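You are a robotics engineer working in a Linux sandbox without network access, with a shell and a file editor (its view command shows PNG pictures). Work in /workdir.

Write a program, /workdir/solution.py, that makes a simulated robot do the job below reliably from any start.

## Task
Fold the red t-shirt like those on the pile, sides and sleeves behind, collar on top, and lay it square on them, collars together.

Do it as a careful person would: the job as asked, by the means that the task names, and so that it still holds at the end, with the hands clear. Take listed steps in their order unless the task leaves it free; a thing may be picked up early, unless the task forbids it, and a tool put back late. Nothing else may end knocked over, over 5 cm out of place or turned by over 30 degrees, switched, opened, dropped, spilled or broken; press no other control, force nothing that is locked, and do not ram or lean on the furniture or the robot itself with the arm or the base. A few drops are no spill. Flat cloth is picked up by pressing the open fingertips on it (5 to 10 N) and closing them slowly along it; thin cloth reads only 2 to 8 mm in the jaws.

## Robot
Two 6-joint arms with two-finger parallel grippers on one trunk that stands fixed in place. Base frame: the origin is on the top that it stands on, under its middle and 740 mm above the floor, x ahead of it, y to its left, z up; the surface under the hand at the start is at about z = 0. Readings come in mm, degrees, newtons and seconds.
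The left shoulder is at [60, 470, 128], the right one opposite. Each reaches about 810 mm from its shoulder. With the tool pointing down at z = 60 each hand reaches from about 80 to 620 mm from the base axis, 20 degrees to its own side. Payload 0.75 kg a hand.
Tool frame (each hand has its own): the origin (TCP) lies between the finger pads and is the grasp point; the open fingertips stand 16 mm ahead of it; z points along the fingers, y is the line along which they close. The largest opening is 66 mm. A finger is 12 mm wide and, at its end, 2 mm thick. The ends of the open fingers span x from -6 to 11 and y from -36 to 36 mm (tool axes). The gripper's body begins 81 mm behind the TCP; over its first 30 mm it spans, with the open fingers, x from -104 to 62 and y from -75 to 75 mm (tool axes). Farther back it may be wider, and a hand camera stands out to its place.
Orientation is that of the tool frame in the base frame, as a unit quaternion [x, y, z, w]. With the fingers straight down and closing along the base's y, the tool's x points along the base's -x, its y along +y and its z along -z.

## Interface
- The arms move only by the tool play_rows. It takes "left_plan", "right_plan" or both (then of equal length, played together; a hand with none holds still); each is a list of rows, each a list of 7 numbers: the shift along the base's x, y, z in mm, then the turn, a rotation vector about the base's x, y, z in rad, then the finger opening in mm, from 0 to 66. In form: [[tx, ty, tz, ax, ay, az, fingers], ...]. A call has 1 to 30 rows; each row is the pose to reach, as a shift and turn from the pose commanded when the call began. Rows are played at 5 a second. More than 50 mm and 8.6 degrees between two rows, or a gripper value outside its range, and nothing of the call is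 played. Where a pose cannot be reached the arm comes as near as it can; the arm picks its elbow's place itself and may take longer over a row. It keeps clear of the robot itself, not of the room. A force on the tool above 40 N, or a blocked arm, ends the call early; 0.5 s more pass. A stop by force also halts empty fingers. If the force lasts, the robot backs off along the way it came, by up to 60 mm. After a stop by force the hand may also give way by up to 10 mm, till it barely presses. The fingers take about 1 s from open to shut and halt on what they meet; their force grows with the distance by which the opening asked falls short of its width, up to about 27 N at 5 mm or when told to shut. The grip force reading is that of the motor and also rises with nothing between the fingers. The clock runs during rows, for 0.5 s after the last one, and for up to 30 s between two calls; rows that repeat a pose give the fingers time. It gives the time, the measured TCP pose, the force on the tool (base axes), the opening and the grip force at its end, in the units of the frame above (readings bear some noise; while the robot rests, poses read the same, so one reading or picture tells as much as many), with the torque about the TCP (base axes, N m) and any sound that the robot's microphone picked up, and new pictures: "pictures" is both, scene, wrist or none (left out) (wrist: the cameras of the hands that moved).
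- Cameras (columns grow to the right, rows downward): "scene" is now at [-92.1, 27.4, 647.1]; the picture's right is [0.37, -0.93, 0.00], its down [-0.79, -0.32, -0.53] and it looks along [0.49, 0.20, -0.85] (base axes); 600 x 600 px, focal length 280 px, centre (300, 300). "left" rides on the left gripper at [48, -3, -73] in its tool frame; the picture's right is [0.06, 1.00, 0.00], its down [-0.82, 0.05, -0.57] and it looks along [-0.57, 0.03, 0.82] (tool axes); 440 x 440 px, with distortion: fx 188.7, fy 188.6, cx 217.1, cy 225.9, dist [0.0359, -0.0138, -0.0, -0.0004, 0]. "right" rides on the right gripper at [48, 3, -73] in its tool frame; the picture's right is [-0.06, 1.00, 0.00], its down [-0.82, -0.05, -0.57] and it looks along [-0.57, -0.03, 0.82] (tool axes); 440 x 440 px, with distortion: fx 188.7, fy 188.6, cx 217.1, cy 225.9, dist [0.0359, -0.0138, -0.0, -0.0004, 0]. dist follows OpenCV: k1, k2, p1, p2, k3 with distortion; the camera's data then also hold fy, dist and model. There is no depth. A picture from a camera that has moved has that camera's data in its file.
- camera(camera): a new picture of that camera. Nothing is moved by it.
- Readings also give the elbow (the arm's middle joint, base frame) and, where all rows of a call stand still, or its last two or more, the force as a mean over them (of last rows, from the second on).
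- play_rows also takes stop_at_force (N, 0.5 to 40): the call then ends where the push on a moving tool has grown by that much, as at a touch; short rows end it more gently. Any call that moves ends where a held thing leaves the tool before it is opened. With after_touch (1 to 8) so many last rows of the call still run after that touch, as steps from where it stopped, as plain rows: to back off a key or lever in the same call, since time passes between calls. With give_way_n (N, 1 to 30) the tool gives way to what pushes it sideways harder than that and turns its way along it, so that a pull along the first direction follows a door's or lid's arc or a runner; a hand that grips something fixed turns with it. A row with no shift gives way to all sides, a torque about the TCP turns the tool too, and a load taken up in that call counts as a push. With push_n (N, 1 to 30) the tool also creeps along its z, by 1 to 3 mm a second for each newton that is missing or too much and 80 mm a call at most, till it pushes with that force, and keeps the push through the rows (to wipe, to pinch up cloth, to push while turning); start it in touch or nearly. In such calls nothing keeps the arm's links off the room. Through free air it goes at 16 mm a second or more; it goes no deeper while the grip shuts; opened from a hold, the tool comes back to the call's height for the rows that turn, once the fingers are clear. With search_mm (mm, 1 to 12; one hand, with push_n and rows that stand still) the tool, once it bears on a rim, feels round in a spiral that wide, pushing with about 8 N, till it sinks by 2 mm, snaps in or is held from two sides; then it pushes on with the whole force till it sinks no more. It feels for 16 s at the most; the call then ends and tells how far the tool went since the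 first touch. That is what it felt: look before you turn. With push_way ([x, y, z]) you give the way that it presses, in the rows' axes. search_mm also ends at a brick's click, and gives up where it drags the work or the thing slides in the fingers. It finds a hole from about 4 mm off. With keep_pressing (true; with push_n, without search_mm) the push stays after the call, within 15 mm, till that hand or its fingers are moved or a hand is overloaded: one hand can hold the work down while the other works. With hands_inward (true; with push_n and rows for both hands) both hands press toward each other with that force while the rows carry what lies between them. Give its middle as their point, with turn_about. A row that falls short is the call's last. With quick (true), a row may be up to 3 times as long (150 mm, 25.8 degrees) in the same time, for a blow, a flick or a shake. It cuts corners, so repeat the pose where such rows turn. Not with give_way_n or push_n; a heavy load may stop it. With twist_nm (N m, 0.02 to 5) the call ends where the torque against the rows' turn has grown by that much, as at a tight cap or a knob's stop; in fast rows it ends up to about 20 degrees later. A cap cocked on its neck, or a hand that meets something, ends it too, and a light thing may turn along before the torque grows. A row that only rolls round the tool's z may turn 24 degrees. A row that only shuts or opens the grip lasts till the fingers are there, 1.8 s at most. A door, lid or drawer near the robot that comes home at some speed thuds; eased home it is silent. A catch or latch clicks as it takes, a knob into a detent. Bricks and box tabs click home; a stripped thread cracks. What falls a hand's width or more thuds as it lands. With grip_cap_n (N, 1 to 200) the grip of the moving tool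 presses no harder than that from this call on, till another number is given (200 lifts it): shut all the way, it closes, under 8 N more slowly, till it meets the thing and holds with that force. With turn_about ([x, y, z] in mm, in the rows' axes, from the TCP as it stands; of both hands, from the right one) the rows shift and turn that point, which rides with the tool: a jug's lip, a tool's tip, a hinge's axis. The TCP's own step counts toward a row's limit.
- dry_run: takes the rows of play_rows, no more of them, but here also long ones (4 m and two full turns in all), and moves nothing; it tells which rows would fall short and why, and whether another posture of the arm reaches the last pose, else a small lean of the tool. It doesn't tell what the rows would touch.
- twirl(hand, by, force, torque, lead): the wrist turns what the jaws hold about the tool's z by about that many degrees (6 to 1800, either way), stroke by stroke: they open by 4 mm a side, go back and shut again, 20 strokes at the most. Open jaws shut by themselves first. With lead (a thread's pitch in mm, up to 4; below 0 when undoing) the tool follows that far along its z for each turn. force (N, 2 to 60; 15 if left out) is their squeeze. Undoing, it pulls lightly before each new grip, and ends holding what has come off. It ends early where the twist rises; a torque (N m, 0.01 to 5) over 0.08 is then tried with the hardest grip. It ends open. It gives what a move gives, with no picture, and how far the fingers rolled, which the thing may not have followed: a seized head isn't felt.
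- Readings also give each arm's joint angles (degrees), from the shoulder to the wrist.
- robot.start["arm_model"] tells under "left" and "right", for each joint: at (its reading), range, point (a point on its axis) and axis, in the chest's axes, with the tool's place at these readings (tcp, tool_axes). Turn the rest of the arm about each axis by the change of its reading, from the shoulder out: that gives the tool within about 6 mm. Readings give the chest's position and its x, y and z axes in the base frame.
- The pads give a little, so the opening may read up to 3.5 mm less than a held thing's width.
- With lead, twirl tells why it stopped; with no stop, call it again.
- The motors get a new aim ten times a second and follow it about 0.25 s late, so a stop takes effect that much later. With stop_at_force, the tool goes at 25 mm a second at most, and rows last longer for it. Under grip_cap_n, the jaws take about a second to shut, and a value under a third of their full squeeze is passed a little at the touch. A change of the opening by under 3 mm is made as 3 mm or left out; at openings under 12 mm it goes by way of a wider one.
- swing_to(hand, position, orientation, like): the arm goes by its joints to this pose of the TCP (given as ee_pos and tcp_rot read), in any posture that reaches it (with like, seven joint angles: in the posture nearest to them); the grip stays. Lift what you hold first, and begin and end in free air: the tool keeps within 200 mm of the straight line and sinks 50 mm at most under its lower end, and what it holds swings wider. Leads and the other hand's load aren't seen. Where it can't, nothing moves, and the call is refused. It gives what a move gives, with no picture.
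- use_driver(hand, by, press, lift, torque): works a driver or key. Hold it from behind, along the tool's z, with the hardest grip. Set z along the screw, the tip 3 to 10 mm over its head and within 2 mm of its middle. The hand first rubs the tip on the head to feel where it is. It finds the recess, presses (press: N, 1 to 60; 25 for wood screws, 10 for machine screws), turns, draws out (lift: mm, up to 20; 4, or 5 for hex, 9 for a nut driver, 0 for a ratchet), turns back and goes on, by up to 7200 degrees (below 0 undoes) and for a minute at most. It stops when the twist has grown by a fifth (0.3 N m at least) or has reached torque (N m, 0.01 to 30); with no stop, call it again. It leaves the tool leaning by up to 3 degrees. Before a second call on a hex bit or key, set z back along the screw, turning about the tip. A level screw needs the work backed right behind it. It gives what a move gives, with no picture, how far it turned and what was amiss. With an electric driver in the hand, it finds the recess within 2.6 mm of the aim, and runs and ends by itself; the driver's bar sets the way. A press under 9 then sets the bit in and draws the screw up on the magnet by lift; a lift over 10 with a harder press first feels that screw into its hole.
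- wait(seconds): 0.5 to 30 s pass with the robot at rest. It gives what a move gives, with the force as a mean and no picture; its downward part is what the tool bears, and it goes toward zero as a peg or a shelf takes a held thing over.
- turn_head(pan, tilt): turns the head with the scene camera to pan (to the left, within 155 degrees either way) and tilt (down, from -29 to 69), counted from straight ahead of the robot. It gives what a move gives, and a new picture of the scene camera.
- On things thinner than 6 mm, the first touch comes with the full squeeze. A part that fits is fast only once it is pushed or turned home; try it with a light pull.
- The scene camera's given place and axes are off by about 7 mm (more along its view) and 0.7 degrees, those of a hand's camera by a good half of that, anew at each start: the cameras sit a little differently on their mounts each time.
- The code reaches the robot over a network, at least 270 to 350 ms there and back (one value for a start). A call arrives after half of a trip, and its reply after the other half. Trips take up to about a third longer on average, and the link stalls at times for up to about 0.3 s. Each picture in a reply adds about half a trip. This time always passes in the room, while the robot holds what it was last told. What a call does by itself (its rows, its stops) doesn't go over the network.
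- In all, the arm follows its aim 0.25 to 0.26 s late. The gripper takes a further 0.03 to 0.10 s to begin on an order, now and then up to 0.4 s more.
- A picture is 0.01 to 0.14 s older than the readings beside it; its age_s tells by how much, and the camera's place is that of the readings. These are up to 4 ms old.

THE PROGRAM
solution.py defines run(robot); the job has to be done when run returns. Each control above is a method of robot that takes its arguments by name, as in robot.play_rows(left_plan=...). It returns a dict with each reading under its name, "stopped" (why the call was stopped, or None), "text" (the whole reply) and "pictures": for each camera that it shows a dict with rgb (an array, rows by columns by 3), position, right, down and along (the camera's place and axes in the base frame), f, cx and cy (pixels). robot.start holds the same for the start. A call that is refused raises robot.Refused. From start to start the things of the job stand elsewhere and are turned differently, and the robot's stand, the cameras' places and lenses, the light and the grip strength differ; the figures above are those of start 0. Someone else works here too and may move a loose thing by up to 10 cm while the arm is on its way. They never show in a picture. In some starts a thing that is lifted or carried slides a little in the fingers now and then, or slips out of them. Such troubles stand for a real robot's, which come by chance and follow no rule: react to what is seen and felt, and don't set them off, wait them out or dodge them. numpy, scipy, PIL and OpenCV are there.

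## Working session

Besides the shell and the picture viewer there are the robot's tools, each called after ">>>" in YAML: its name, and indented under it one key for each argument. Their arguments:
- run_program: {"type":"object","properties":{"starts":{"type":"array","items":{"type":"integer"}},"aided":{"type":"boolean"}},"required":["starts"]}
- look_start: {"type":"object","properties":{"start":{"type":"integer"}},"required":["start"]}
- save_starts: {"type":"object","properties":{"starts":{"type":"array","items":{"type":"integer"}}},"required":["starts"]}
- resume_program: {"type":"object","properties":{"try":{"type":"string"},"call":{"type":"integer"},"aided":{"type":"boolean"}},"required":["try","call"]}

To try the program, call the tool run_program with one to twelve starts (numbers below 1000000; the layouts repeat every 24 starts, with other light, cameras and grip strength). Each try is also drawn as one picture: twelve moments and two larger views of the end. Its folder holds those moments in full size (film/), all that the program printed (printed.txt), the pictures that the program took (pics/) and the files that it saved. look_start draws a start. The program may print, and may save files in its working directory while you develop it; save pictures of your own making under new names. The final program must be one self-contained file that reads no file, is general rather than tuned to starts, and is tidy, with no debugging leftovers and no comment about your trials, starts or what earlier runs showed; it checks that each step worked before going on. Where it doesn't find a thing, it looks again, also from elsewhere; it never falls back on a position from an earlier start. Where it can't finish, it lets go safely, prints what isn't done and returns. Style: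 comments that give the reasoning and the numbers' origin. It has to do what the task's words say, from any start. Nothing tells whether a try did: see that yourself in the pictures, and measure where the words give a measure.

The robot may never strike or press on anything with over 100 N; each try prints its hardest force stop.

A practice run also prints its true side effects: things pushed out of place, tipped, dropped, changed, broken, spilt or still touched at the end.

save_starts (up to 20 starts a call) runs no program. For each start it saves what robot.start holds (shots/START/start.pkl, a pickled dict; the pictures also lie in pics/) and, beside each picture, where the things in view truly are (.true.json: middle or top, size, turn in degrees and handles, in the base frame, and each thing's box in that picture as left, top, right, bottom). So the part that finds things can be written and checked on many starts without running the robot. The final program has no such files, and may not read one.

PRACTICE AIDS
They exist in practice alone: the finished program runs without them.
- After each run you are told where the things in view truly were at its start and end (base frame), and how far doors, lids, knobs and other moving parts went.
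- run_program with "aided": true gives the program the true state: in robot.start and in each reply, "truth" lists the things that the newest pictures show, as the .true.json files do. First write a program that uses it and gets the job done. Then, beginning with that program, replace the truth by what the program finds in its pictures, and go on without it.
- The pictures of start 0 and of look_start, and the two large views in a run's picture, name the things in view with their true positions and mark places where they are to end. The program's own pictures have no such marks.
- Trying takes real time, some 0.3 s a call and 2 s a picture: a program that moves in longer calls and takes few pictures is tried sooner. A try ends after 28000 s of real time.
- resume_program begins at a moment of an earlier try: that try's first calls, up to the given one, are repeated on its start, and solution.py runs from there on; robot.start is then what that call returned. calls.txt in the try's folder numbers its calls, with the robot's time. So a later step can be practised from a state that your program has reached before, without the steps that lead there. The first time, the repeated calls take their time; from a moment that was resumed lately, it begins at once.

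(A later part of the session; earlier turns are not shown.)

```bash
cd /workdir; ls -R runs/005_start0; cat runs/005_start0/calls.txt | cut -c1-300; head -c 5000 runs/005_start0/printed.txt
```

```text
runs/005_start0:
calls.txt
film
film.png
pics
printed.txt
solution.py

runs/005_start0/film:
00_0s.png
01_2s.png
02_2s.png
03_4s.png
04_7s.png
05_7s.png
06_13s.png
07_13s.png
08_15s.png
09_17s.png
10_17s.png
11_17s.png

runs/005_start0/pics:
000_left.json
000_left.png
000_right.json
000_right.png
000_scene.json
000_scene.png
001_scene.json
001_scene.png
002_left.json
002_left.png
002_scene.json
002_scene.png
003_left.json
003_left.png
003_scene.json
003_scene.png
005_left.json
005_left.png
005_scene.json
005_scene.png
006_scene.json
006_scene.png
007_scene.json
007_scene.png
1 1.6 s turn_head
2 3.8 s play_rows
3 6.7 s play_rows
4 10.1 s play_rows
5 13.4 s play_rows
6 15.4 s turn_head
7 17.1 s turn_head
[{'name': 'red t-shirt', 'centre': [222.0, 184.0, 32.0], 'corners': [[332.0, 203.0, 7.0], [217.0, 302.0, 15.0], [131.0, 198.0, 31.0], [249.0, 78.0, 4.0]], 'top_z': 103.0, 'own_corners': [[177.0, 192.0, 2.0], [220.0, 171.0, 1.0], [262.0, 101.0, 1.0], [225.0, 293.0, 4.0]], 'lies_open': 0.21, 'neck': [276.0, 205.0, 2.0]}, {'name': 'softener bottle', 'centre': [600.0, -510.0, 125.0], 'size': [80.0, 76.0, 250.0], 'yaw': -98.0, 'tilt': 0, 'foot_top_z': [0.0, 250.0]}, {'name': 'laundry soap', 'centre': [610.0, -400.0, 18.0], 'size': [84.0, 56.0, 36.0], 'yaw': -78.0, 'tilt': 0, 'foot_top_z': [0.0, 36.0]}, {'name': 'folded blue t-shirt', 'centre': [255.0, -141.0, 31.0], 'size': [189.0, 229.0, 21.0], 'yaw': -99.0, 'tilt': 0, 'foot_top_z': [21.0, 42.0]}, {'name': 'folded green t-shirt', 'centre': [252.0, -154.0, 10.0], 'size': [189.0, 229.0, 21.0], 'yaw': -101.0, 'tilt': 0, 'foot_top_z':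 [-2.0, 22.0]}]
time_s: 1.6
left_ee_pos: [279.0, 311.9, 326.7]
left_tcp_rot: [0.0, 1.0, 0.004, -0.004]
left_force: [-2.0, 2.6, -3.3]
left_wrist_torque: [-0.23, -0.13, -0.06]
left_grip_width: 66.0
left_finger_force: 0.0
left_joint angles: [35.8, -13.7, 0.0, 85.7, 0.0, 108.7, 35.8]
left_elbow: [49.0, 478.0, 434.1]
right_ee_pos: [395.6, -469.4, 203.2]
right_tcp_rot: [0.001, 1.0, 0.001, -0.007]
right_force: [2.4, -0.5, 2.0]
right_wrist_torque: [0.1, 0.28, 0.0]
right_grip_width: 66.0
right_finger_force: 0.1
right_joint angles: [0.1, -3.7, 0.0, 99.1, 0.1, 85.4, 0.1]
right_elbow: [100.0, -470.0, 431.0]
chest position: [0.0, 0.0, 127.8]
chest axes: [[1.0, 0.0, 0.0], [0.0, 1.0, 0.0], [0.0, 0.0, 1.0]]
head pan, tilt: [0.1, 61.9]
dict_keys(['stopped', 'text', 'time_s', 'left_ee_pos', 'left_tcp_rot', 'left_force', 'left_wrist_torque', 'left_grip_width', 'left_finger_force', 'left_joint angles', 'left_elbow', 'right_ee_pos', 'right_tcp_rot', 'right_force', 'right_wrist_torque', 'right_grip_width', 'right_finger_force', 'right_joint angles', 'right_elbow', 'chest position', 'chest axes', 'head pan, tilt', 'truth', 'pictures'])
above left t 3.8 real 6 [221.4, 186.5, 201.7] [0.3, -0.2, 4.2] w 66.0 0.1 None
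above right t 3.8 real 6 [395.5, -469.4, 203.1] [2.5, 0.3, 2.2] w 66.0 0.0 None
time_s: 3.8
left_ee_pos: [221.4, 186.5, 201.7]
left_tcp_rot: [0.339, 0.941, -0.004, -0.001]
left_force: [0.3, -0.2, 4.2]
left_wrist_torque: [0.28, 0.14, 0.0]
left_grip_width: 66.0
left_finger_force: 0.1
left_joint angles: [60.1, -6.1, 0.0, 102.1, 0.4, 83.9, 20.4]
left_elbow: [74.0, 445.9, 433.2]
right_ee_pos: [395.5, -469.4, 203.1]
right_tcp_rot: [0.001, 1.0, 0.001, -0.007]
right_force: [2.5, 0.3, 2.2]
right_wrist_torque: [0.06, 0.23, 0.02]
right_grip_width: 66.0
right_finger_force: 0.0
right_joint angles: [0.1, -3.7, 0.0, 99.2, 0.1, 85.4, 0.1]
right_elbow: [100.0, -470.0, 431.0]
left joints allow a turn about the tool's z of: [190.0, -150.0]
chest position: [0.0, 0.0, 127.8]
chest axes: [[1.0, 0.0, 0.0], [0.0, 1.0, 0.0], [0.0, 0.0, 1.0]]
head pan, tilt: [0.1, 61.9]
in left t 6.7 real 13 [221.4, 182.2, 42.9] [0.5, -0.4, 4.8] w 66.0 0.0 None
in right t 6.7 real 13 [395.5, -469.4, 203.0] [1.8, -0.5, 2.1] w 66.0 0.0 None
shut left t 10.1 real 36 [220.1, 182.7, 40.5] [-0.5, -0.2, 4.0] w 9.5 27.0 None
shut right t 10.1 real 36 [395.4, -469.5, 202.9] [1.5, -0.3, 0.6] w 66.0 0.1 None
up left t 13.4 real 62 [283.9, 155.3, 372.4] [-8.5, 10.6, -12.4] w 9.5 26.8 None
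up right t 13.4 real 62 [395.4, -469.5, 202.8] [1.8, -0.3, 0.8] w 66.0 0.0 None
time_s: 13.4
left_ee_pos: [283.9, 155.3, 372.4]
left_tcp_rot: [0.343, 0.939, 0.003, -0.001]
left_force: [-8.5, 10.6, -12.4]
left_wrist_torque: [-0.25, -0.19, 0.01]
left_grip_width: 9.5
left_finger_force: 26.8
left_joint angles: [54.7, 16.4, 0.0, 38.3, -0.3, 125.5, 14.4]
left_elbow: [142.0, 354.0, 398.9]
left hand out of reach, approached as far as the arm can: row 12 (row 12: joint 5 at its end (1 is at the shoulder); short by 15.0 mm and 0.0 degrees)
right_ee_pos: [395.4, -469.5, 202.8]
right_tcp_rot: [0.001, 1.0, 0.0, -0.007]
right_force: [1.8, -0.3, 0.8]
right_wrist_torque: [0.08, 0.13, 0.0]
right_grip_width: 66.0
right_finger_force: 0.0
right_joint angles: [0.1, -3.8, 0.0, 99.2, 0.0, 85.4, 0.1]
right_elbow: [100.0, -470.0, 431.0]
left joints allow a turn about the tool's z of: [190.0, -160.0]
chest position: [0.0, 0.0, 127.8]
chest axes: [[1.0, 0.0, 0.0], [0.0, 1.0, 0.0], [0.0, 0.0, 1.0]]
head pan, tilt: [0.1, 61.9]
[{'name': 'red t-shirt', 'centre': [278.0, 152.0, 290.0], 'corners': [[380.0, 185.0, 178.0], [239.0, 215.0, 325.0], [164.0, 167.0, 197.0], [281.0, 53.0, 293.0]], 'top_z': 398.0, 'own_corners': [[260.0, 154.0, 304.0], [278.0, 139.0, 284.0], [312.0, 73.0, 209.0], [194.0, 176.0, 112.0]], 'lies_open': 0.15, 'neck': [334.0, 155.0, 189.0]}, {'name': 'softener bottle', 'centre': [600.0, -510.0, 125.0], 'size': [80.0, 76.0, 250.0], 'yaw': -98.0, 'tilt': 0, 'foot_top_z': [0.0, 250.0]}, {'name': 'laundry soap', 'centre': [610.0, -400.0, 18.0], 'size': [84.0, 56.0, 36.0], 'yaw': -78.0, 'tilt': 0, 'foot_top_z': [0.0, 36.0]}, {'name': 'f
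```

View /workdir/runs/005_start0/film.png

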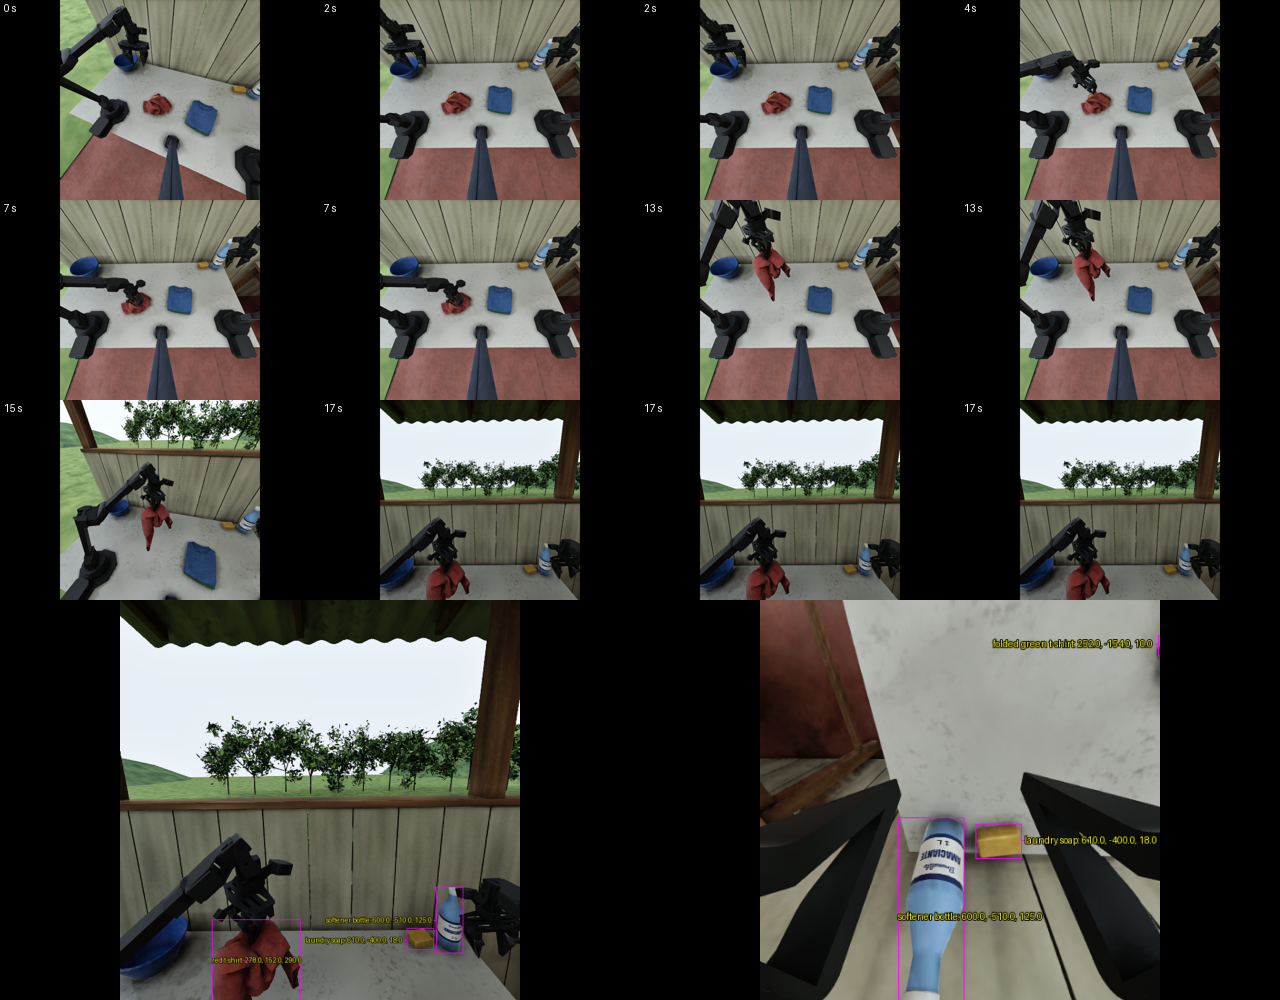

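```bash
cd /workdir; cat > dev/base1.py <<'E'
import time, math, pickle
import numpy as np
import cv2
from scipy.spatial.transform import Rotation as Rot, Slerp

HANDS = ('left', 'right')
SHOULDER = {'left': np.array([60., 470, 128]), 'right': np.array([60., -470, 128])}
DOWN = Rot.from_quat([0, 1, 0, 0])
def unit(v):
    v = np.asarray(v, float); return v / (np.linalg.norm(v) + 1e-12)
def down(yaw=0.0):
    return Rot.from_euler('z', yaw, degrees=True) * DOWN
def bearing(h, p):
    d = np.asarray(p)[:2] - SHOULDER[h][:2]
    return math.degrees(math.atan2(d[1], d[0]))
def tool(h, p, tilt=0, roll=0, head=None):
    """fingers point down, lifted by tilt away from the arm's foot; roll about the fingers"""
    b = bearing(h, p) if head is None else head
    return Rot.from_euler('z', b, degrees=True) * Rot.from_euler('y', -tilt, degrees=True) * Rot.from_euler('z', roll, degrees=True) * DOWN
def ik(h, p, R):
    M = R.as_matrix()
    w = np.asarray(p, float) - 199.7 * M[:, 2] - SHOULDER[h]
    q1 = math.atan2(w[1], w[0]); r = math.hypot(w[0], w[1]); d = math.hypot(r, w[2])
    if d > 604: return None
    a = math.acos(np.clip((305.9**2 + d*d - 300**2) / (2*305.9*d), -1, 1))
    e = math.acos(np.clip((305.9**2 + 300**2 - d*d) / (2*305.9*300), -1, 1))
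    up = math.atan2(r, w[2]) - a
    fore = up + math.pi - e
    F = (Rot.from_euler('z', q1) * Rot.from_euler('y', fore)).as_matrix()
    L = F.T @ M
    q5 = math.atan2(L[1, 2], L[0, 2]); q6 = math.acos(np.clip(L[2, 2], -1, 1)); q7 = math.atan2(L[2, 1], -L[2, 0])
    q = np.degrees([q1, up, fore - up, q5, q6, q7]); q[1] -= 11.3; q[2] += 11.3
    return q

class Bot:
    def __init__(s, robot):
        s.r = robot; s.last = robot.start
        s.grip = {h: min(66, max(0, robot.start[h + '_grip_width'])) for h in HANDS}
        s.cmd = {h: (s.pos(h), s.rot(h)) for h in HANDS}
        s.t0 = time.time(); s.truth = None
    def pos(s, h): return np.array(s.last[h + '_ee_pos'], float)
    def rot(s, h): return Rot.from_quat(s.last[h + '_tcp_rot'])
    def take(s, r):
        s.last = r
        for t in r.get('truth') or []:
            if t['name'].startswith('red'): s.truth = t
        return r
    def go(s, *legs, quick=False, pictures=None, **kw):
        """legs: dicts {hand: (p, R, grip), 'v': mm/s, 'rows': least rows}"""
        lim = (145, 25) if quick else (48, 8.3)
        hands = [h for h in HANDS if any(h in l for l in legs)]
        cur = {h: (*s.cmd[h], s.grip[h]) for h in hands}
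        rows = []
        for l in legs:
            to = {}
            n = l.get('rows', 1)
            for h in hands:
                g = l.get(h, (None, None, None))
                to[h] = (cur[h][0] if g[0] is None else np.array(g[0], float), cur[h][1] if g[1] is None else g[1], cur[h][2] if g[2] is None else g[2])
                n = max(n, math.ceil(np.linalg.norm(to[h][0] - cur[h][0]) / min(lim[0], l.get('v', 1e9) / 5) - 1e-6),
                        math.ceil(np.degrees((to[h][1] * cur[h][1].inv()).magnitude()) / lim[1] - 1e-6))
            for k in range(1, n + 1):
                f = k / n
                rows.append({h: (cur[h][0] + f * (to[h][0] - cur[h][0]), Rot.from_rotvec(f * (to[h][1] * cur[h][1].inv()).as_rotvec()) * cur[h][1],
                                 cur[h][2] + f * (to[h][2] - cur[h][2]) if l.get('ramp') else to[h][2]) for h in hands})
            cur = to
        while rows:
            part, rows = rows[:30], rows[30:]
            plans = {h + '_plan': [[float(x) for x in (*(r[h][0] - s.cmd[h][0]), *(r[h][1] * s.cmd[h][1].inv()).as_rotvec(), r[h][2])] for r in part] for h in hands}
            extra = dict(kw)
            if quick: extra['quick'] = True
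            if pictures and not rows: extra['pictures'] = pictures
            r = s.take(s.r.play_rows(**plans, **extra))
            odd = r['stopped'] or 'out of reach' in r['text']
            for h in hands:
                s.grip[h] = part[-1][h][2]
                s.cmd[h] = (s.pos(h), s.rot(h)) if odd or 'push_n' in kw else part[-1][h][:2]
            if odd:
                print('ODD', r['stopped'], [l for l in r['text'].split('\n') if 'reach' in l or 'stop' in l], flush=True)
                break
        return r
    def head(s, pan, tilt): return s.take(s.r.turn_head(pan=pan, tilt=tilt))
    def show(s, tag, h=None):
        r = s.last
        for hh in ([h] if h else HANDS):
            print(tag, hh, 't', r['time_s'], 'real %.0f' % (time.time() - s.t0), r[hh + '_ee_pos'], 'cmd', s.cmd[hh][0].round(1), r[hh + '_force'], 'w', r[hh + '_grip_width'], r[hh + '_finger_force'], r['stopped'], flush=True)
    def tr(s):
        t = s.truth; print('   truth', t['own_corners'], t['neck'], t['lies_open'], t['top_z'], flush=True)
        return np.array(t['own_corners'])
E
python3 - <<'E'
exec(open('/workdir/dev/base1.py').read())
print(ik('left',[278.8, 311.8, 326.6],Rot.from_quat([0.0, 1.0, 0.003, -0.004])))
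print(ik('right',[395.5, -469.4, 203.3],Rot.from_quat([0.001, 1.0, 0.001, -0.007])))
print(ik('left',[283.9, 155.3, 372.4],Rot.from_quat([0.343, 0.939, 0.003, -0.001])))
for p in [[300,100,650],[300,100,700],[300,200,720],[300,0,600],[300,0,650]]:
  for t in (60,90,110):
    print(p,t,ik('left',p,tool('left',p,t)))
E
cat > dev/exp2.py <<'E'
def run(robot):
    b = Bot(robot); b.take(robot.start)
    print('T0', time.time())
    c = b.tr(); mid = np.array(b.truth['centre'])
    b.head(5, 55)
    k = int(round(mid[0])) % 4
    gap = [20, 30, 45, 30][k]
    inw = unit((mid - c[3])[:2]); p = np.r_[c[3][:2] + 18 * inw, 0]
    yaw = math.degrees(math.atan2(inw[1], inw[0])) + 90
    print('gap', gap, 'yaw', yaw, p)
    R = down(yaw)
    b.go({'left': (p + [0, 0, 130], R, gap)}, {'left': (p + [0, 0, 35], R, gap), 'v': 240}, {'rows': 1}, quick=True, pictures='wrist'); b.show('above', 'left')
    b.go({'left': (p + [0, 0, 20], R, gap)}, {'rows': 2}, push_n=7); b.show('press', 'left'); print(b.last['text'])
    b.go({'left': (None, None, 0), 'rows': 6, 'ramp': 1}, {'rows': 2}, push_n=7, pictures='wrist'); b.show('shut', 'left')
    q = [300, 130, 690]
    b.go({'left': (p + [0, 0, 150], R, 0)}, {'left': (q, tool('left', q, 90), 0), 'v': 400}, {'rows': 3}, quick=True, pictures='both'); b.show('up', 'left'); b.tr()
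    b.head(15, 30); b.tr()
    print('T1', time.time())
E
cat dev/base1.py dev/exp2.py > solution.py
```

```text
[-3.58755898e+01 -1.37969782e+01  8.58019256e+01  1.04882789e-02
  1.08567919e+02 -3.58722997e+01]
[ 3.35048141e-02 -3.85496204e+00  9.92757998e+01  1.16234335e-01
  8.53811173e+01  1.37925457e-01]
[-54.6819059   16.44084553  38.25956532   0.26793971 125.58897827
 -14.39382478]
[300, 100, 650] 60 None
[300, 100, 650] 90 [-5.70305961e+01 -4.65702091e+00  4.80065944e+01 -2.86598693e-14
  4.66504265e+01  1.46622952e-14]
[300, 100, 650] 110 [-5.70305961e+01 -1.27324813e+01  7.31958051e+01 -1.14339374e-13
  9.53667625e+00  8.26474397e-14]
[300, 100, 700] 60 None
[300, 100, 700] 90 None
[300, 100, 700] 110 [-5.70305961e+01 -5.85510574e+00  5.42548609e+01 -4.64764241e-14
  2.16002449e+01  3.19380059e-14]
[300, 200, 720] 60 None
[300, 200, 720] 90 None
[300, 200, 720] 110 [-4.83664607e+01 -1.71237147e+01  6.01317570e+01  5.74164118e-15
  2.69919576e+01  3.88243923e-15]
[300, 0, 600] 60 None
[300, 0, 600] 90 [-6.29494030e+01  5.24483337e+00  4.81795105e+01  2.26515448e-16
  3.65756561e+01 -4.30318799e-16]
[300, 0, 600] 110 [-6.29494030e+01 -2.80421433e-01  7.01110812e+01 -2.93414103e-12
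  1.69340218e-01  3.95509889e-12]
[300, 0, 650] 60 None
[300, 0, 650] 90 None
[300, 0, 650] 110 [-6.29494030e+01  5.12131564e+00  5.25852639e+01 -3.57731674e-14
  1.22934205e+01  6.31863629e-14]
```

>>> run_program:
  starts: [0,3,11,17,6,22]
  aided: true

```text
start 0: the program ran to its end; ended at 15 s after 6 calls; force stops 0; side effects: child tee is still touched; picture: runs/006_start0/film.png
truly, at the start (base frame, mm): red t-shirt middle [222.0, 184.0, 32.0], its own corners (two of the hem, then the upper outer ends) [[177.0, 192.0, 2.0], [220.0, 171.0, 1.0], [262.0, 101.0, 1.0], [225.0, 293.0, 4.0]], the middle of its top edge [276.0, 205.0, 2.0], 21% lying open; softener bottle middle [600.0, -510.0, 125.0], turned -98.0 degrees; laundry soap middle [610.0, -400.0, 18.0], turned -78.0 degrees; folded blue t-shirt middle [255.0, -141.0, 31.0], turned -99.0 degrees; folded green t-shirt middle [252.0, -154.0, 10.0], turned -101.0 degrees
truly, at the end (base frame, mm): red t-shirt middle [297.0, 109.0, 431.0], its own corners (two of the hem, then the upper outer ends) [[358.0, 104.0, 354.0], [305.0, 167.0, 205.0], [289.0, 49.0, 246.0], [312.0, 129.0, 706.0]], the middle of its top edge [361.0, 115.0, 475.0], 13% lying open; softener bottle middle [600.0, -510.0, 125.0], turned -98.0 degrees; laundry soap middle [610.0, -400.0, 18.0], turned -78.0 degrees; folded blue t-shirt middle [255.0, -141.0, 31.0], turned -99.0 degrees; folded green t-shirt middle [252.0, -154.0, 10.0], turned -101.0 degrees
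T0 1798315021.824542
   truth [[177.0, 192.0, 2.0], [220.0, 171.0, 1.0], [262.0, 101.0, 1.0], [225.0, 293.0, 4.0]] [276.0, 205.0, 2.0] 0.21 103.0
gap 45 yaw -1.5765500551837306 [224.50477469 275.00681374   0.        ]
above left t 3.5 real 10 [224.9, 276.3, 40.0] cmd [224.5 275.   35. ] [0.1, -0.7, 5.1] w 45.0 0.1 None
press left t 5.2 real 24 [225.7, 276.2, 21.3] cmd [225.7 276.2  21.3] [0.5, -1.3, 6.4] w 45.0 0.0 None
time_s: 5.2
left_ee_pos: [225.7, 276.2, 21.3]
left_tcp_rot: [0.012, 1.0, -0.002, 0.002]
left_force: [0.5, -1.3, 6.4]
left_mean force: [0.54, -0.72, 5.41]
left_wrist_torque: [0.23, 0.21, 0.01]
left_grip_width: 45.0
left_finger_force: 0.0
left_joint angles: [49.5, -3.7, 0.0, 138.2, 0.0, 45.2, 48.1]
left_elbow: [86.0, 440.0, 431.0]
right_ee_pos: [395.5, -469.4, 203.0]
right_tcp_rot: [0.001, 1.0, 0.001, -0.007]
right_force: [2.1, -0.5, 2.3]
right_mean force: [2.61, -0.25, 1.94]
right_wrist_torque: [0.08, 0.21, 0.0]
right_grip_width: 66.0
right_finger_force: 0.0
right_joint angles: [0.1, -3.7, 0.0, 99.2, 0.1, 85.4, 0.1]
right_elbow: [100.0, -470.0, 431.0]
left joints allow a turn about the tool's z of: [220.0, -120.0]
chest position: [0.0, 0.0, 127.8]
chest axes: [[1.0, 0.0, 0.0], [0.0, 1.0, 0.0], [0.0, 0.0, 1.0]]
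head pan, tilt: [5.1, 55.0]
shut left t 9.1 real 64 [227.0, 274.6, 16.1] cmd [227.  274.6  16.1] [-1.2, 1.9, 11.9] w 2.0 25.8 None
up left t 12.8 real 133 [299.1, 125.2, 688.6] cmd [300. 130. 690.] [-2.2, 0.6, 0.2] w 2.0 25.7 None
   truth [[362.0, 121.0, 355.0], [301.0, 204.0, 211.0], [282.0, 80.0, 243.0], [311.0, 129.0, 707.0]] [363.0, 124.0, 477.0] 0.14 707.0
   truth [[352.0, 99.0, 353.0], [302.0, 153.0, 203.0], [288.0, 38.0, 248.0], [312.0, 129.0, 706.0]] [357.0, 111.0, 474.0] 0.13 706.0
T1 1798315193.9842372

start 3: the program ran to its end; ended at 15 s after 6 calls; force stops 0; side effects: child tee is still touched; picture: runs/006_start3/film.png
truly, at the start (base frame, mm): red t-shirt middle [169.0, 197.0, 32.0], its own corners (two of the hem, then the upper outer ends) [[124.0, 209.0, 2.0], [165.0, 183.0, 1.0], [200.0, 110.0, 1.0], [182.0, 305.0, 4.0]], the middle of its top edge [224.0, 212.0, 2.0], 21% lying open; softener bottle middle [600.0, -510.0, 125.0], turned -98.0 degrees; laundry soap middle [610.0, -400.0, 18.0], turned -78.0 degrees; plastic bowl middle [540.0, 650.0, 48.0], turned -90.0 degrees; folded blue t-shirt middle [182.0, -163.0, 31.0], turned -92.0 degrees; folded green t-shirt middle [180.0, -174.0, 10.0], turned -95.0 degrees
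truly, at the end (base frame, mm): red t-shirt middle [299.0, 121.0, 410.0], its own corners (two of the hem, then the upper outer ends) [[360.0, 40.0, 346.0], [312.0, 143.0, 191.0], [254.0, 92.0, 220.0], [328.0, 108.0, 661.0]], the middle of its top edge [340.0, 51.0, 448.0], 14% lying open; softener bottle middle [600.0, -510.0, 125.0], turned -98.0 degrees; laundry soap middle [610.0, -400.0, 18.0], turned -78.0 degrees; folded blue t-shirt middle [182.0, -163.0, 31.0], turned -92.0 degrees; folded green t-shirt middle [180.0, -174.0, 10.0], turned -95.0 degrees
T0 1798315021.2722383
   truth [[124.0, 209.0, 2.0], [165.0, 183.0, 1.0], [200.0, 110.0, 1.0], [182.0, 305.0, 4.0]] [224.0, 212.0, 2.0] 0.21 103.0
gap 30 yaw -6.86369191462704 [179.84886124 287.12900109   0.        ]
above left t 3.4 real 9 [179.7, 286.9, 41.0] cmd [179.8 287.1  35. ] [0.8, -1.1, 5.1] w 30.1 0.2 None
press left t 5.0 real 20 [179.8, 286.7, 21.3] cmd [179.8 286.7  21.3] [-0.3, -1.4, 6.2] w 30.1 0.1 None
time_s: 5.0
left_ee_pos: [179.8, 286.7, 21.3]
left_tcp_rot: [0.062, 0.998, -0.001, 0.008]
left_force: [-0.3, -1.4, 6.2]
left_mean force: [0.51, -1.42, 5.27]
left_wrist_torque: [0.22, 0.2, 0.1]
left_grip_width: 30.1
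left_finger_force: 0.1
left_joint angles: [57.4, -10.2, 0.0, 145.4, -0.9, 44.2, 50.9]
left_elbow: [63.0, 465.9, 433.9]
right_ee_pos: [395.3, -470.0, 202.7]
right_tcp_rot: [0.001, 1.0, -0.001, -0.008]
right_force: [1.4, 1.2, 1.3]
right_mean force: [1.9, 0.02, 1.17]
right_wrist_torque: [-0.08, 0.08, -0.03]
right_grip_width: 66.1
right_finger_force: 0.1
right_joint angles: [0.1, -3.8, 0.0, 99.3, -0.1, 85.4, 0.1]
right_elbow: [99.9, -469.9, 431.0]
left joints allow a turn about the tool's z of: [220.0, -120.0]
chest position: [-0.0, 0.1, 127.9]
chest axes: [[1.0, 0.0, 0.0], [0.0, 1.0, 0.0], [0.0, 0.0, 1.0]]
head pan, tilt: [5.1, 54.9]
shut left t 8.6 real 53 [180.9, 285.3, 18.5] cmd [180.9 285.3  18.5] [0.6, -0.2, 9.2] w 1.8 32.6 None
up left t 12.2 real 98 [303.0, 129.2, 681.6] cmd [300. 130. 690.] [-5.5, 6.6, -17.4] w 1.6 32.6 None
   truth [[301.0, 32.0, 344.0], [317.0, 152.0, 192.0], [248.0, 141.0, 220.0], [325.0, 104.0, 659.0]] [299.0, 46.0, 446.0] 0.14 675.0
   truth [[373.0, 42.0, 349.0], [321.0, 144.0, 190.0], [266.0, 81.0, 219.0], [328.0, 109.0, 662.0]] [348.0, 50.0, 450.0] 0.15 678.0
T1 1798315159.9370103

start 11: the program ran to its end; ended at 15 s after 6 calls; force stops 0; side effects: child tee is still touched; picture: runs/006_start11/film.png
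truly, at the start (base frame, mm): red t-shirt middle [174.0, 90.0, 32.0], its own corners (two of the hem, then the upper outer ends) [[128.0, 86.0, 2.0], [176.0, 76.0, 1.0], [234.0, 20.0, 1.0], [148.0, 195.0, 4.0]], the middle of its top edge [220.0, 124.0, 2.0], 21% lying open; softener bottle middle [600.0, -510.0, 125.0], turned -98.0 degrees; laundry soap middle [610.0, -400.0, 18.0], turned -78.0 degrees; plastic bowl middle [540.0, 650.0, 48.0], turned -90.0 degrees; folded blue t-shirt middle [78.0, -225.0, 31.0], turned -87.0 degrees; folded green t-shirt middle [79.0, -232.0, 10.0], turned -90.0 degrees
truly, at the end (base frame, mm): red t-shirt middle [302.0, 98.0, 432.0], its own corners (two of the hem, then the upper outer ends) [[362.0, 125.0, 354.0], [288.0, 122.0, 200.0], [318.0, 73.0, 246.0], [315.0, 107.0, 690.0]], the middle of its top edge [363.0, 125.0, 479.0], 14% lying open; softener bottle middle [600.0, -510.0, 125.0], turned -98.0 degrees; laundry soap middle [610.0, -400.0, 18.0], turned -78.0 degrees; folded blue t-shirt middle [78.0, -225.0, 31.0], turned -87.0 degrees
T0 1798315020.6164072
   truth [[128.0, 86.0, 2.0], [176.0, 76.0, 1.0], [234.0, 20.0, 1.0], [148.0, 195.0, 4.0]] [220.0, 124.0, 2.0] 0.21 103.0
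gap 45 yaw 13.907777809854693 [152.32647664 177.52769048   0.        ]
above left t 3.7 real 11 [151.1, 177.0, 40.9] cmd [152.3 177.5  35. ] [0.7, -1.7, 6.0] w 45.0 0.0 None
press left t 5.4 real 25 [151.0, 176.4, 24.8] cmd [151.  176.4  24.8] [-0.1, -1.1, 7.4] w 44.8 0.0 None
time_s: 5.4
left_ee_pos: [151.0, 176.4, 24.8]
left_tcp_rot: [-0.121, 0.993, 0.001, 0.005]
left_force: [-0.1, -1.1, 7.4]
left_mean force: [0.01, -1.23, 6.38]
left_wrist_torque: [0.21, 0.13, 0.02]
left_grip_width: 44.8
left_finger_force: 0.0
left_joint angles: [73.1, 4.4, 0.0, 127.0, -0.8, 48.6, 87.5]
left_elbow: [84.0, 390.9, 422.9]
right_ee_pos: [395.5, -469.3, 202.9]
right_tcp_rot: [-0.002, 1.0, 0.0, -0.007]
right_force: [0.4, 0.2, 0.2]
right_mean force: [1.31, 0.24, 0.82]
right_wrist_torque: [-0.08, 0.11, -0.02]
right_grip_width: 66.0
right_finger_force: 0.0
right_joint angles: [0.1, -3.8, 0.0, 99.2, 0.0, 85.4, -0.1]
right_elbow: [100.1, -470.0, 430.9]
left joints allow a turn about the tool's z of: [260.0, -80.0]
chest position: [0.0, 0.0, 127.8]
chest axes: [[1.0, 0.0, 0.0], [0.0, 1.0, 0.0], [0.0, 0.0, 1.0]]
head pan, tilt: [5.0, 55.0]
shut left t 8.7 real 63 [152.0, 174.3, 22.2] cmd [152.  174.3  22.2] [1.3, -3.4, 11.0] w 3.8 27.7 None
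up left t 12.2 real 128 [302.2, 128.0, 681.3] cmd [300. 130. 690.] [-5.8, 6.7, -17.4] w 3.4 27.2 None
   truth [[355.0, 141.0, 354.0], [272.0, 142.0, 202.0], [308.0, 97.0, 245.0], [315.0, 107.0, 690.0]] [360.0, 136.0, 479.0] 0.15 707.0
   truth [[355.0, 111.0, 354.0], [282.0, 127.0, 199.0], [325.0, 65.0, 248.0], [315.0, 107.0, 690.0]] [361.0, 115.0, 478.0] 0.14 707.0
T1 1798315195.043534

start 17: the program ran to its end; ended at 15 s after 6 calls; force stops 0; side effects: none; picture: runs/006_start17/film.png
truly, at the start (base frame, mm): red t-shirt middle [243.0, 183.0, 32.0], its own corners (two of the hem, then the upper outer ends) [[199.0, 169.0, 2.0], [248.0, 169.0, 1.0], [316.0, 126.0, 1.0], [197.0, 281.0, 4.0]], the middle of its top edge [282.0, 225.0, 2.0], 21% lying open; softener bottle middle [600.0, -510.0, 125.0], turned -98.0 degrees; laundry soap middle [610.0, -400.0, 18.0], turned -78.0 degrees; folded blue t-shirt middle [243.0, -93.0, 31.0], turned -113.0 degrees; folded green t-shirt middle [237.0, -95.0, 10.0], turned -115.0 degrees
truly, at the end (base frame, mm): red t-shirt middle [242.0, 184.0, 29.0], its own corners (two of the hem, then the upper outer ends) [[199.0, 169.0, 2.0], [248.0, 169.0, 1.0], [316.0, 126.0, 1.0], [191.0, 288.0, 2.0]], the middle of its top edge [281.0, 225.0, 2.0], 22% lying open; softener bottle middle [600.0, -510.0, 125.0], turned -98.0 degrees; laundry soap middle [610.0, -400.0, 18.0], turned -78.0 degrees; folded blue t-shirt middle [243.0, -93.0, 31.0], turned -113.0 degrees; folded green t-shirt middle [237.0, -95.0, 10.0], turned -115.0 degrees
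T0 1798315020.2135396
   truth [[199.0, 169.0, 2.0], [248.0, 169.0, 1.0], [316.0, 126.0, 1.0], [197.0, 281.0, 4.0]] [282.0, 225.0, 2.0] 0.21 103.0
gap 30 yaw 25.144785630678953 [204.64832847 264.70573501   0.        ]
above left t 3.6 real 7 [202.9, 264.0, 38.0] cmd [204.6 264.7  35. ] [1.0, -1.7, 4.0] w 30.1 0.1 None
press left t 5.3 real 17 [203.9, 262.1, 19.5] cmd [203.9 262.1  19.5] [-1.1, 2.0, 16.7] w 29.0 0.0 None
time_s: 5.3
left_ee_pos: [203.9, 262.1, 19.5]
left_tcp_rot: [-0.216, 0.976, -0.005, 0.006]
left_force: [-1.1, 2.0, 16.7]
left_mean force: [-0.44, 0.06, 10.75]
left_wrist_torque: [0.01, 0.26, -0.03]
left_grip_width: 29.0
left_finger_force: 0.0
left_joint angles: [55.6, -4.1, 0.0, 139.1, -0.6, 44.2, 81.0]
left_elbow: [82.0, 439.0, 432.0]
right_ee_pos: [395.5, -471.1, 203.2]
right_tcp_rot: [0.003, 1.0, -0.001, -0.006]
right_force: [3.2, -0.7, 1.5]
right_mean force: [2.77, 0.15, 1.68]
right_wrist_torque: [-0.05, 0.21, -0.03]
right_grip_width: 66.1
right_finger_force: 0.0
right_joint angles: [-0.1, -3.8, 0.0, 99.2, -0.1, 85.4, 0.1]
right_elbow: [100.0, -469.9, 431.1]
left joints allow a turn about the tool's z of: [250.0, -90.0]
chest position: [-0.3, -0.1, 128.0]
chest axes: [[1.0, 0.0, 0.0001], [0.0, 1.0, 0.0001], [-0.0001, -0.0001, 1.0]]
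head pan, tilt: [5.1, 54.9]
shut left t 9.1 real 49 [204.7, 262.3, 19.4] cmd [204.7 262.3  19.4] [1.0, -0.5, 11.9] w 0.0 15.8 None
up left t 12.7 real 66 [302.7, 129.8, 680.4] cmd [300. 130. 690.] [-4.9, 6.2, -16.8] w 0.0 15.6 None
   truth [[199.0, 169.0, 2.0], [248.0, 169.0, 1.0], [316.0, 126.0, 1.0], [191.0, 288.0, 2.0]] [281.0, 225.0, 2.0] 0.22 88.0
   truth [[199.0, 169.0, 2.0], [248.0, 169.0, 1.0], [316.0, 126.0, 1.0], [191.0, 288.0, 2.0]] [281.0, 225.0, 2.0] 0.22 88.0
T1 1798315090.238016

start 6: the program ran to its end; ended at 15 s after 6 calls; force stops 0; side effects: child tee is still touched; picture: runs/006_start6/film.png
truly, at the start (base frame, mm): red t-shirt middle [129.0, 221.0, 32.0], its own corners (two of the hem, then the upper outer ends) [[85.0, 237.0, 2.0], [124.0, 208.0, 1.0], [154.0, 133.0, 1.0], [149.0, 328.0, 4.0]], the middle of its top edge [185.0, 233.0, 2.0], 21% lying open; softener bottle middle [550.0, -510.0, 125.0], turned -98.0 degrees; laundry soap middle [560.0, -400.0, 18.0], turned -78.0 degrees; folded blue t-shirt middle [215.0, -131.0, 31.0], turned -76.0 degrees; plastic bowl middle [490.0, 650.0, 48.0], turned -90.0 degrees; folded green t-shirt middle [217.0, -133.0, 10.0], turned -78.0 degrees
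truly, at the end (base frame, mm): red t-shirt middle [301.0, 106.0, 413.0], its own corners (two of the hem, then the upper outer ends) [[376.0, 88.0, 351.0], [269.0, 129.0, 192.0], [325.0, 72.0, 228.0], [308.0, 122.0, 655.0]], the middle of its top edge [287.0, 49.0, 445.0], 13% lying open; softener bottle middle [550.0, -510.0, 125.0], turned -98.0 degrees; laundry soap middle [560.0, -400.0, 18.0], turned -78.0 degrees; folded blue t-shirt middle [215.0, -131.0, 31.0], turned -76.0 degrees; folded green t-shirt middle [217.0, -133.0, 10.0], turned -78.0 degrees
T0 1798315021.0068665
   truth [[85.0, 237.0, 2.0], [124.0, 208.0, 1.0], [154.0, 133.0, 1.0], [149.0, 328.0, 4.0]] [185.0, 233.0, 2.0] 0.21 103.0
gap 30 yaw -10.58732131823713 [145.69279092 310.30643145   0.        ]
above left t 3.5 real 8 [145.2, 311.9, 39.4] cmd [145.7 310.3  35. ] [-0.6, -1.0, 5.3] w 30.0 0.1 None
press left t 5.1 real 19 [145.1, 311.9, 24.2] cmd [145.1 311.9  24.2] [0.2, -2.1, 4.2] w 30.0 0.1 None
time_s: 5.1
left_ee_pos: [145.1, 311.9, 24.2]
left_tcp_rot: [0.092, 0.996, -0.001, 0.004]
left_force: [0.2, -2.1, 4.2]
left_mean force: [0.21, -1.27, 4.31]
left_wrist_torque: [0.15, 0.2, 0.08]
left_grip_width: 30.0
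left_finger_force: 0.1
left_joint angles: [62.1, -18.4, 0.0, 152.2, -0.4, 45.9, 51.7]
left_elbow: [42.0, 504.0, 431.1]
right_ee_pos: [395.3, -470.0, 202.9]
right_tcp_rot: [-0.002, 1.0, -0.001, -0.007]
right_force: [2.7, -0.1, 1.8]
right_mean force: [3.16, -0.28, 1.8]
right_wrist_torque: [-0.02, 0.21, 0.04]
right_grip_width: 66.0
right_finger_force: 0.2
right_joint angles: [0.1, -3.8, 0.0, 99.2, -0.1, 85.4, -0.2]
right_elbow: [100.0, -469.8, 431.2]
left joints allow a turn about the tool's z of: [220.0, -120.0]
chest position: [0.0, 0.1, 127.7]
chest axes: [[1.0, 0.0, 0.0], [0.0, 1.0, 0.0], [0.0, 0.0, 1.0]]
head pan, tilt: [5.0, 55.0]
shut left t 9.5 real 64 [147.0, 310.3, 18.6] cmd [147.  310.3  18.6] [2.5, -4.4, 10.8] w 1.1 28.0 None
up left t 13.2 real 114 [301.8, 126.1, 682.9] cmd [300. 130. 690.] [-4.3, 5.8, -15.5] w 0.9 27.9 None
   truth [[347.0, 64.0, 350.0], [286.0, 163.0, 194.0], [290.0, 87.0, 227.0], [316.0, 121.0, 656.0]] [252.0, 77.0, 444.0] 0.13 684.0
   truth [[386.0, 97.0, 353.0], [270.0, 129.0, 191.0], [338.0, 78.0, 228.0], [308.0, 122.0, 655.0]] [297.0, 49.0, 444.0] 0.12 685.0
T1 1798315170.4222374

start 22: the program ran to its end; ended at 16 s after 6 calls; force stops 0; side effects: none; picture: runs/006_start22/film.png
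truly, at the start (base frame, mm): red t-shirt middle [152.0, 136.0, 32.0], its own corners (two of the hem, then the upper outer ends) [[107.0, 145.0, 2.0], [149.0, 122.0, 1.0], [188.0, 51.0, 1.0], [159.0, 244.0, 4.0]], the middle of its top edge [206.0, 154.0, 2.0], 21% lying open; softener bottle middle [550.0, -460.0, 125.0], turned -98.0 degrees; laundry soap middle [560.0, -350.0, 18.0], turned -78.0 degrees; plastic bowl middle [490.0, 700.0, 48.0], turned -90.0 degrees
truly, at the end (base frame, mm): red t-shirt middle [152.0, 136.0, 30.0], its own corners (two of the hem, then the upper outer ends) [[107.0, 146.0, 2.0], [149.0, 122.0, 1.0], [188.0, 51.0, 1.0], [158.0, 242.0, 1.0]], the middle of its top edge [206.0, 154.0, 2.0], 21% lying open; softener bottle middle [550.0, -460.0, 125.0], turned -98.0 degrees; laundry soap middle [560.0, -350.0, 18.0], turned -78.0 degrees
T0 1798315023.0633187
   truth [[107.0, 145.0, 2.0], [149.0, 122.0, 1.0], [188.0, 51.0, 1.0], [159.0, 244.0, 4.0]] [206.0, 154.0, 2.0] 0.21 103.0
gap 20 yaw -3.708428157130456 [157.8357762  226.03768993   0.        ]
above left t 3.6 real 8 [158.8, 226.1, 37.6] cmd [157.8 226.   35. ] [0.3, -0.3, 5.0] w 20.7 0.0 None
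press left t 5.7 real 23 [159.1, 224.3, 18.4] cmd [159.1 224.3  18.4] [0.5, -1.2, 13.7] w 17.9 1.5 None
time_s: 5.7
left_ee_pos: [159.1, 224.3, 18.4]
left_tcp_rot: [0.033, 0.999, -0.004, 0.005]
left_force: [0.5, -1.2, 13.7]
left_mean force: [-0.22, 0.35, 10.02]
left_wrist_torque: [0.29, 0.15, 0.08]
left_grip_width: 17.9
left_finger_force: 1.5
left_joint angles: [68.3, -1.8, 0.0, 136.6, -0.5, 44.5, 64.8]
left_elbow: [78.9, 423.0, 429.9]
right_ee_pos: [395.5, -469.4, 203.2]
right_tcp_rot: [0.0, 1.0, -0.001, -0.007]
right_force: [2.3, 1.0, 1.7]
right_mean force: [2.74, 0.08, 1.9]
right_wrist_torque: [0.0, 0.23, 0.03]
right_grip_width: 66.0
right_finger_force: 0.1
right_joint angles: [0.2, -3.8, 0.0, 99.2, -0.1, 85.4, 0.2]
right_elbow: [99.9, -470.1, 430.9]
left joints allow a turn about the tool's z of: [240.0, -110.0]
chest position: [0.1, -0.0, 128.1]
chest axes: [[1.0, 0.0, 0.0001], [0.0, 1.0, 0.0001], [-0.0001, -0.0001, 1.0]]
head pan, tilt: [5.1, 55.1]
shut left t 10.2 real 64 [159.6, 223.9, 18.2] cmd [159.6 223.9  18.2] [0.5, 2.5, 11.9] w 0.0 25.6 None
up left t 13.6 real 84 [301.8, 128.1, 682.0] cmd [300. 130. 690.] [-5.2, 6.4, -15.8] w 0.0 26.3 None
   truth [[107.0, 146.0, 2.0], [149.0, 122.0, 1.0], [188.0, 51.0, 1.0], [158.0, 242.0, 1.0]] [206.0, 154.0, 2.0] 0.21 89.0
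   truth [[107.0, 146.0, 2.0], [149.0, 122.0, 1.0], [188.0, 51.0, 1.0], [158.0, 242.0, 1.0]] [206.0, 154.0, 2.0] 0.21 89.0
T1 1798315110.3997166
```

```bash
cd /workdir; cat > tools/mont.py <<'E'
import sys,glob,cv2,numpy as np,os
# usage: mont.py out cols size files...
out,cols,size=sys.argv[1],int(sys.argv[2]),int(sys.argv[3])
fs=sys.argv[4:]
ims=[]
for f in fs:
    im=cv2.imread(f)
    s=size/max(im.shape[:2])
    im=cv2.resize(im,None,fx=s,fy=s,interpolation=cv2.INTER_AREA if s<1 else cv2.INTER_CUBIC)
    lab=f.split('/')[1].split('_',1)[-1]+' '+os.path.basename(f)[:-4] if f.startswith('runs') else os.path.basename(f)[:-4]
    cv2.putText(im,lab,(3,14),0,0.45,(0,0,0),3);cv2.putText(im,lab,(3,14),0,0.45,(0,255,255),1)
    ims.append(im)
H=max(i.shape[0] for i in ims);W=max(i.shape[1] for i in ims)
ims=[cv2.copyMakeBorder(i,0,H-i.shape[0],0,W-i.shape[1],cv2.BORDER_CONSTANT) for i in ims]
while len(ims)%cols: ims.append(np.zeros_like(ims[0]))
cv2.imwrite(out,np.vstack([np.hstack(ims[i:i+cols]) for i in range(0,len(ims),cols)]))
E
python3 tools/mont.py out/a.png 4 440 $(for s in 0 3 17; do ls runs/006_start$s/pics/00[24]_left.png runs/006_start$s/pics/00[56]_scene.png; done)
```

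```text
(no output)
```

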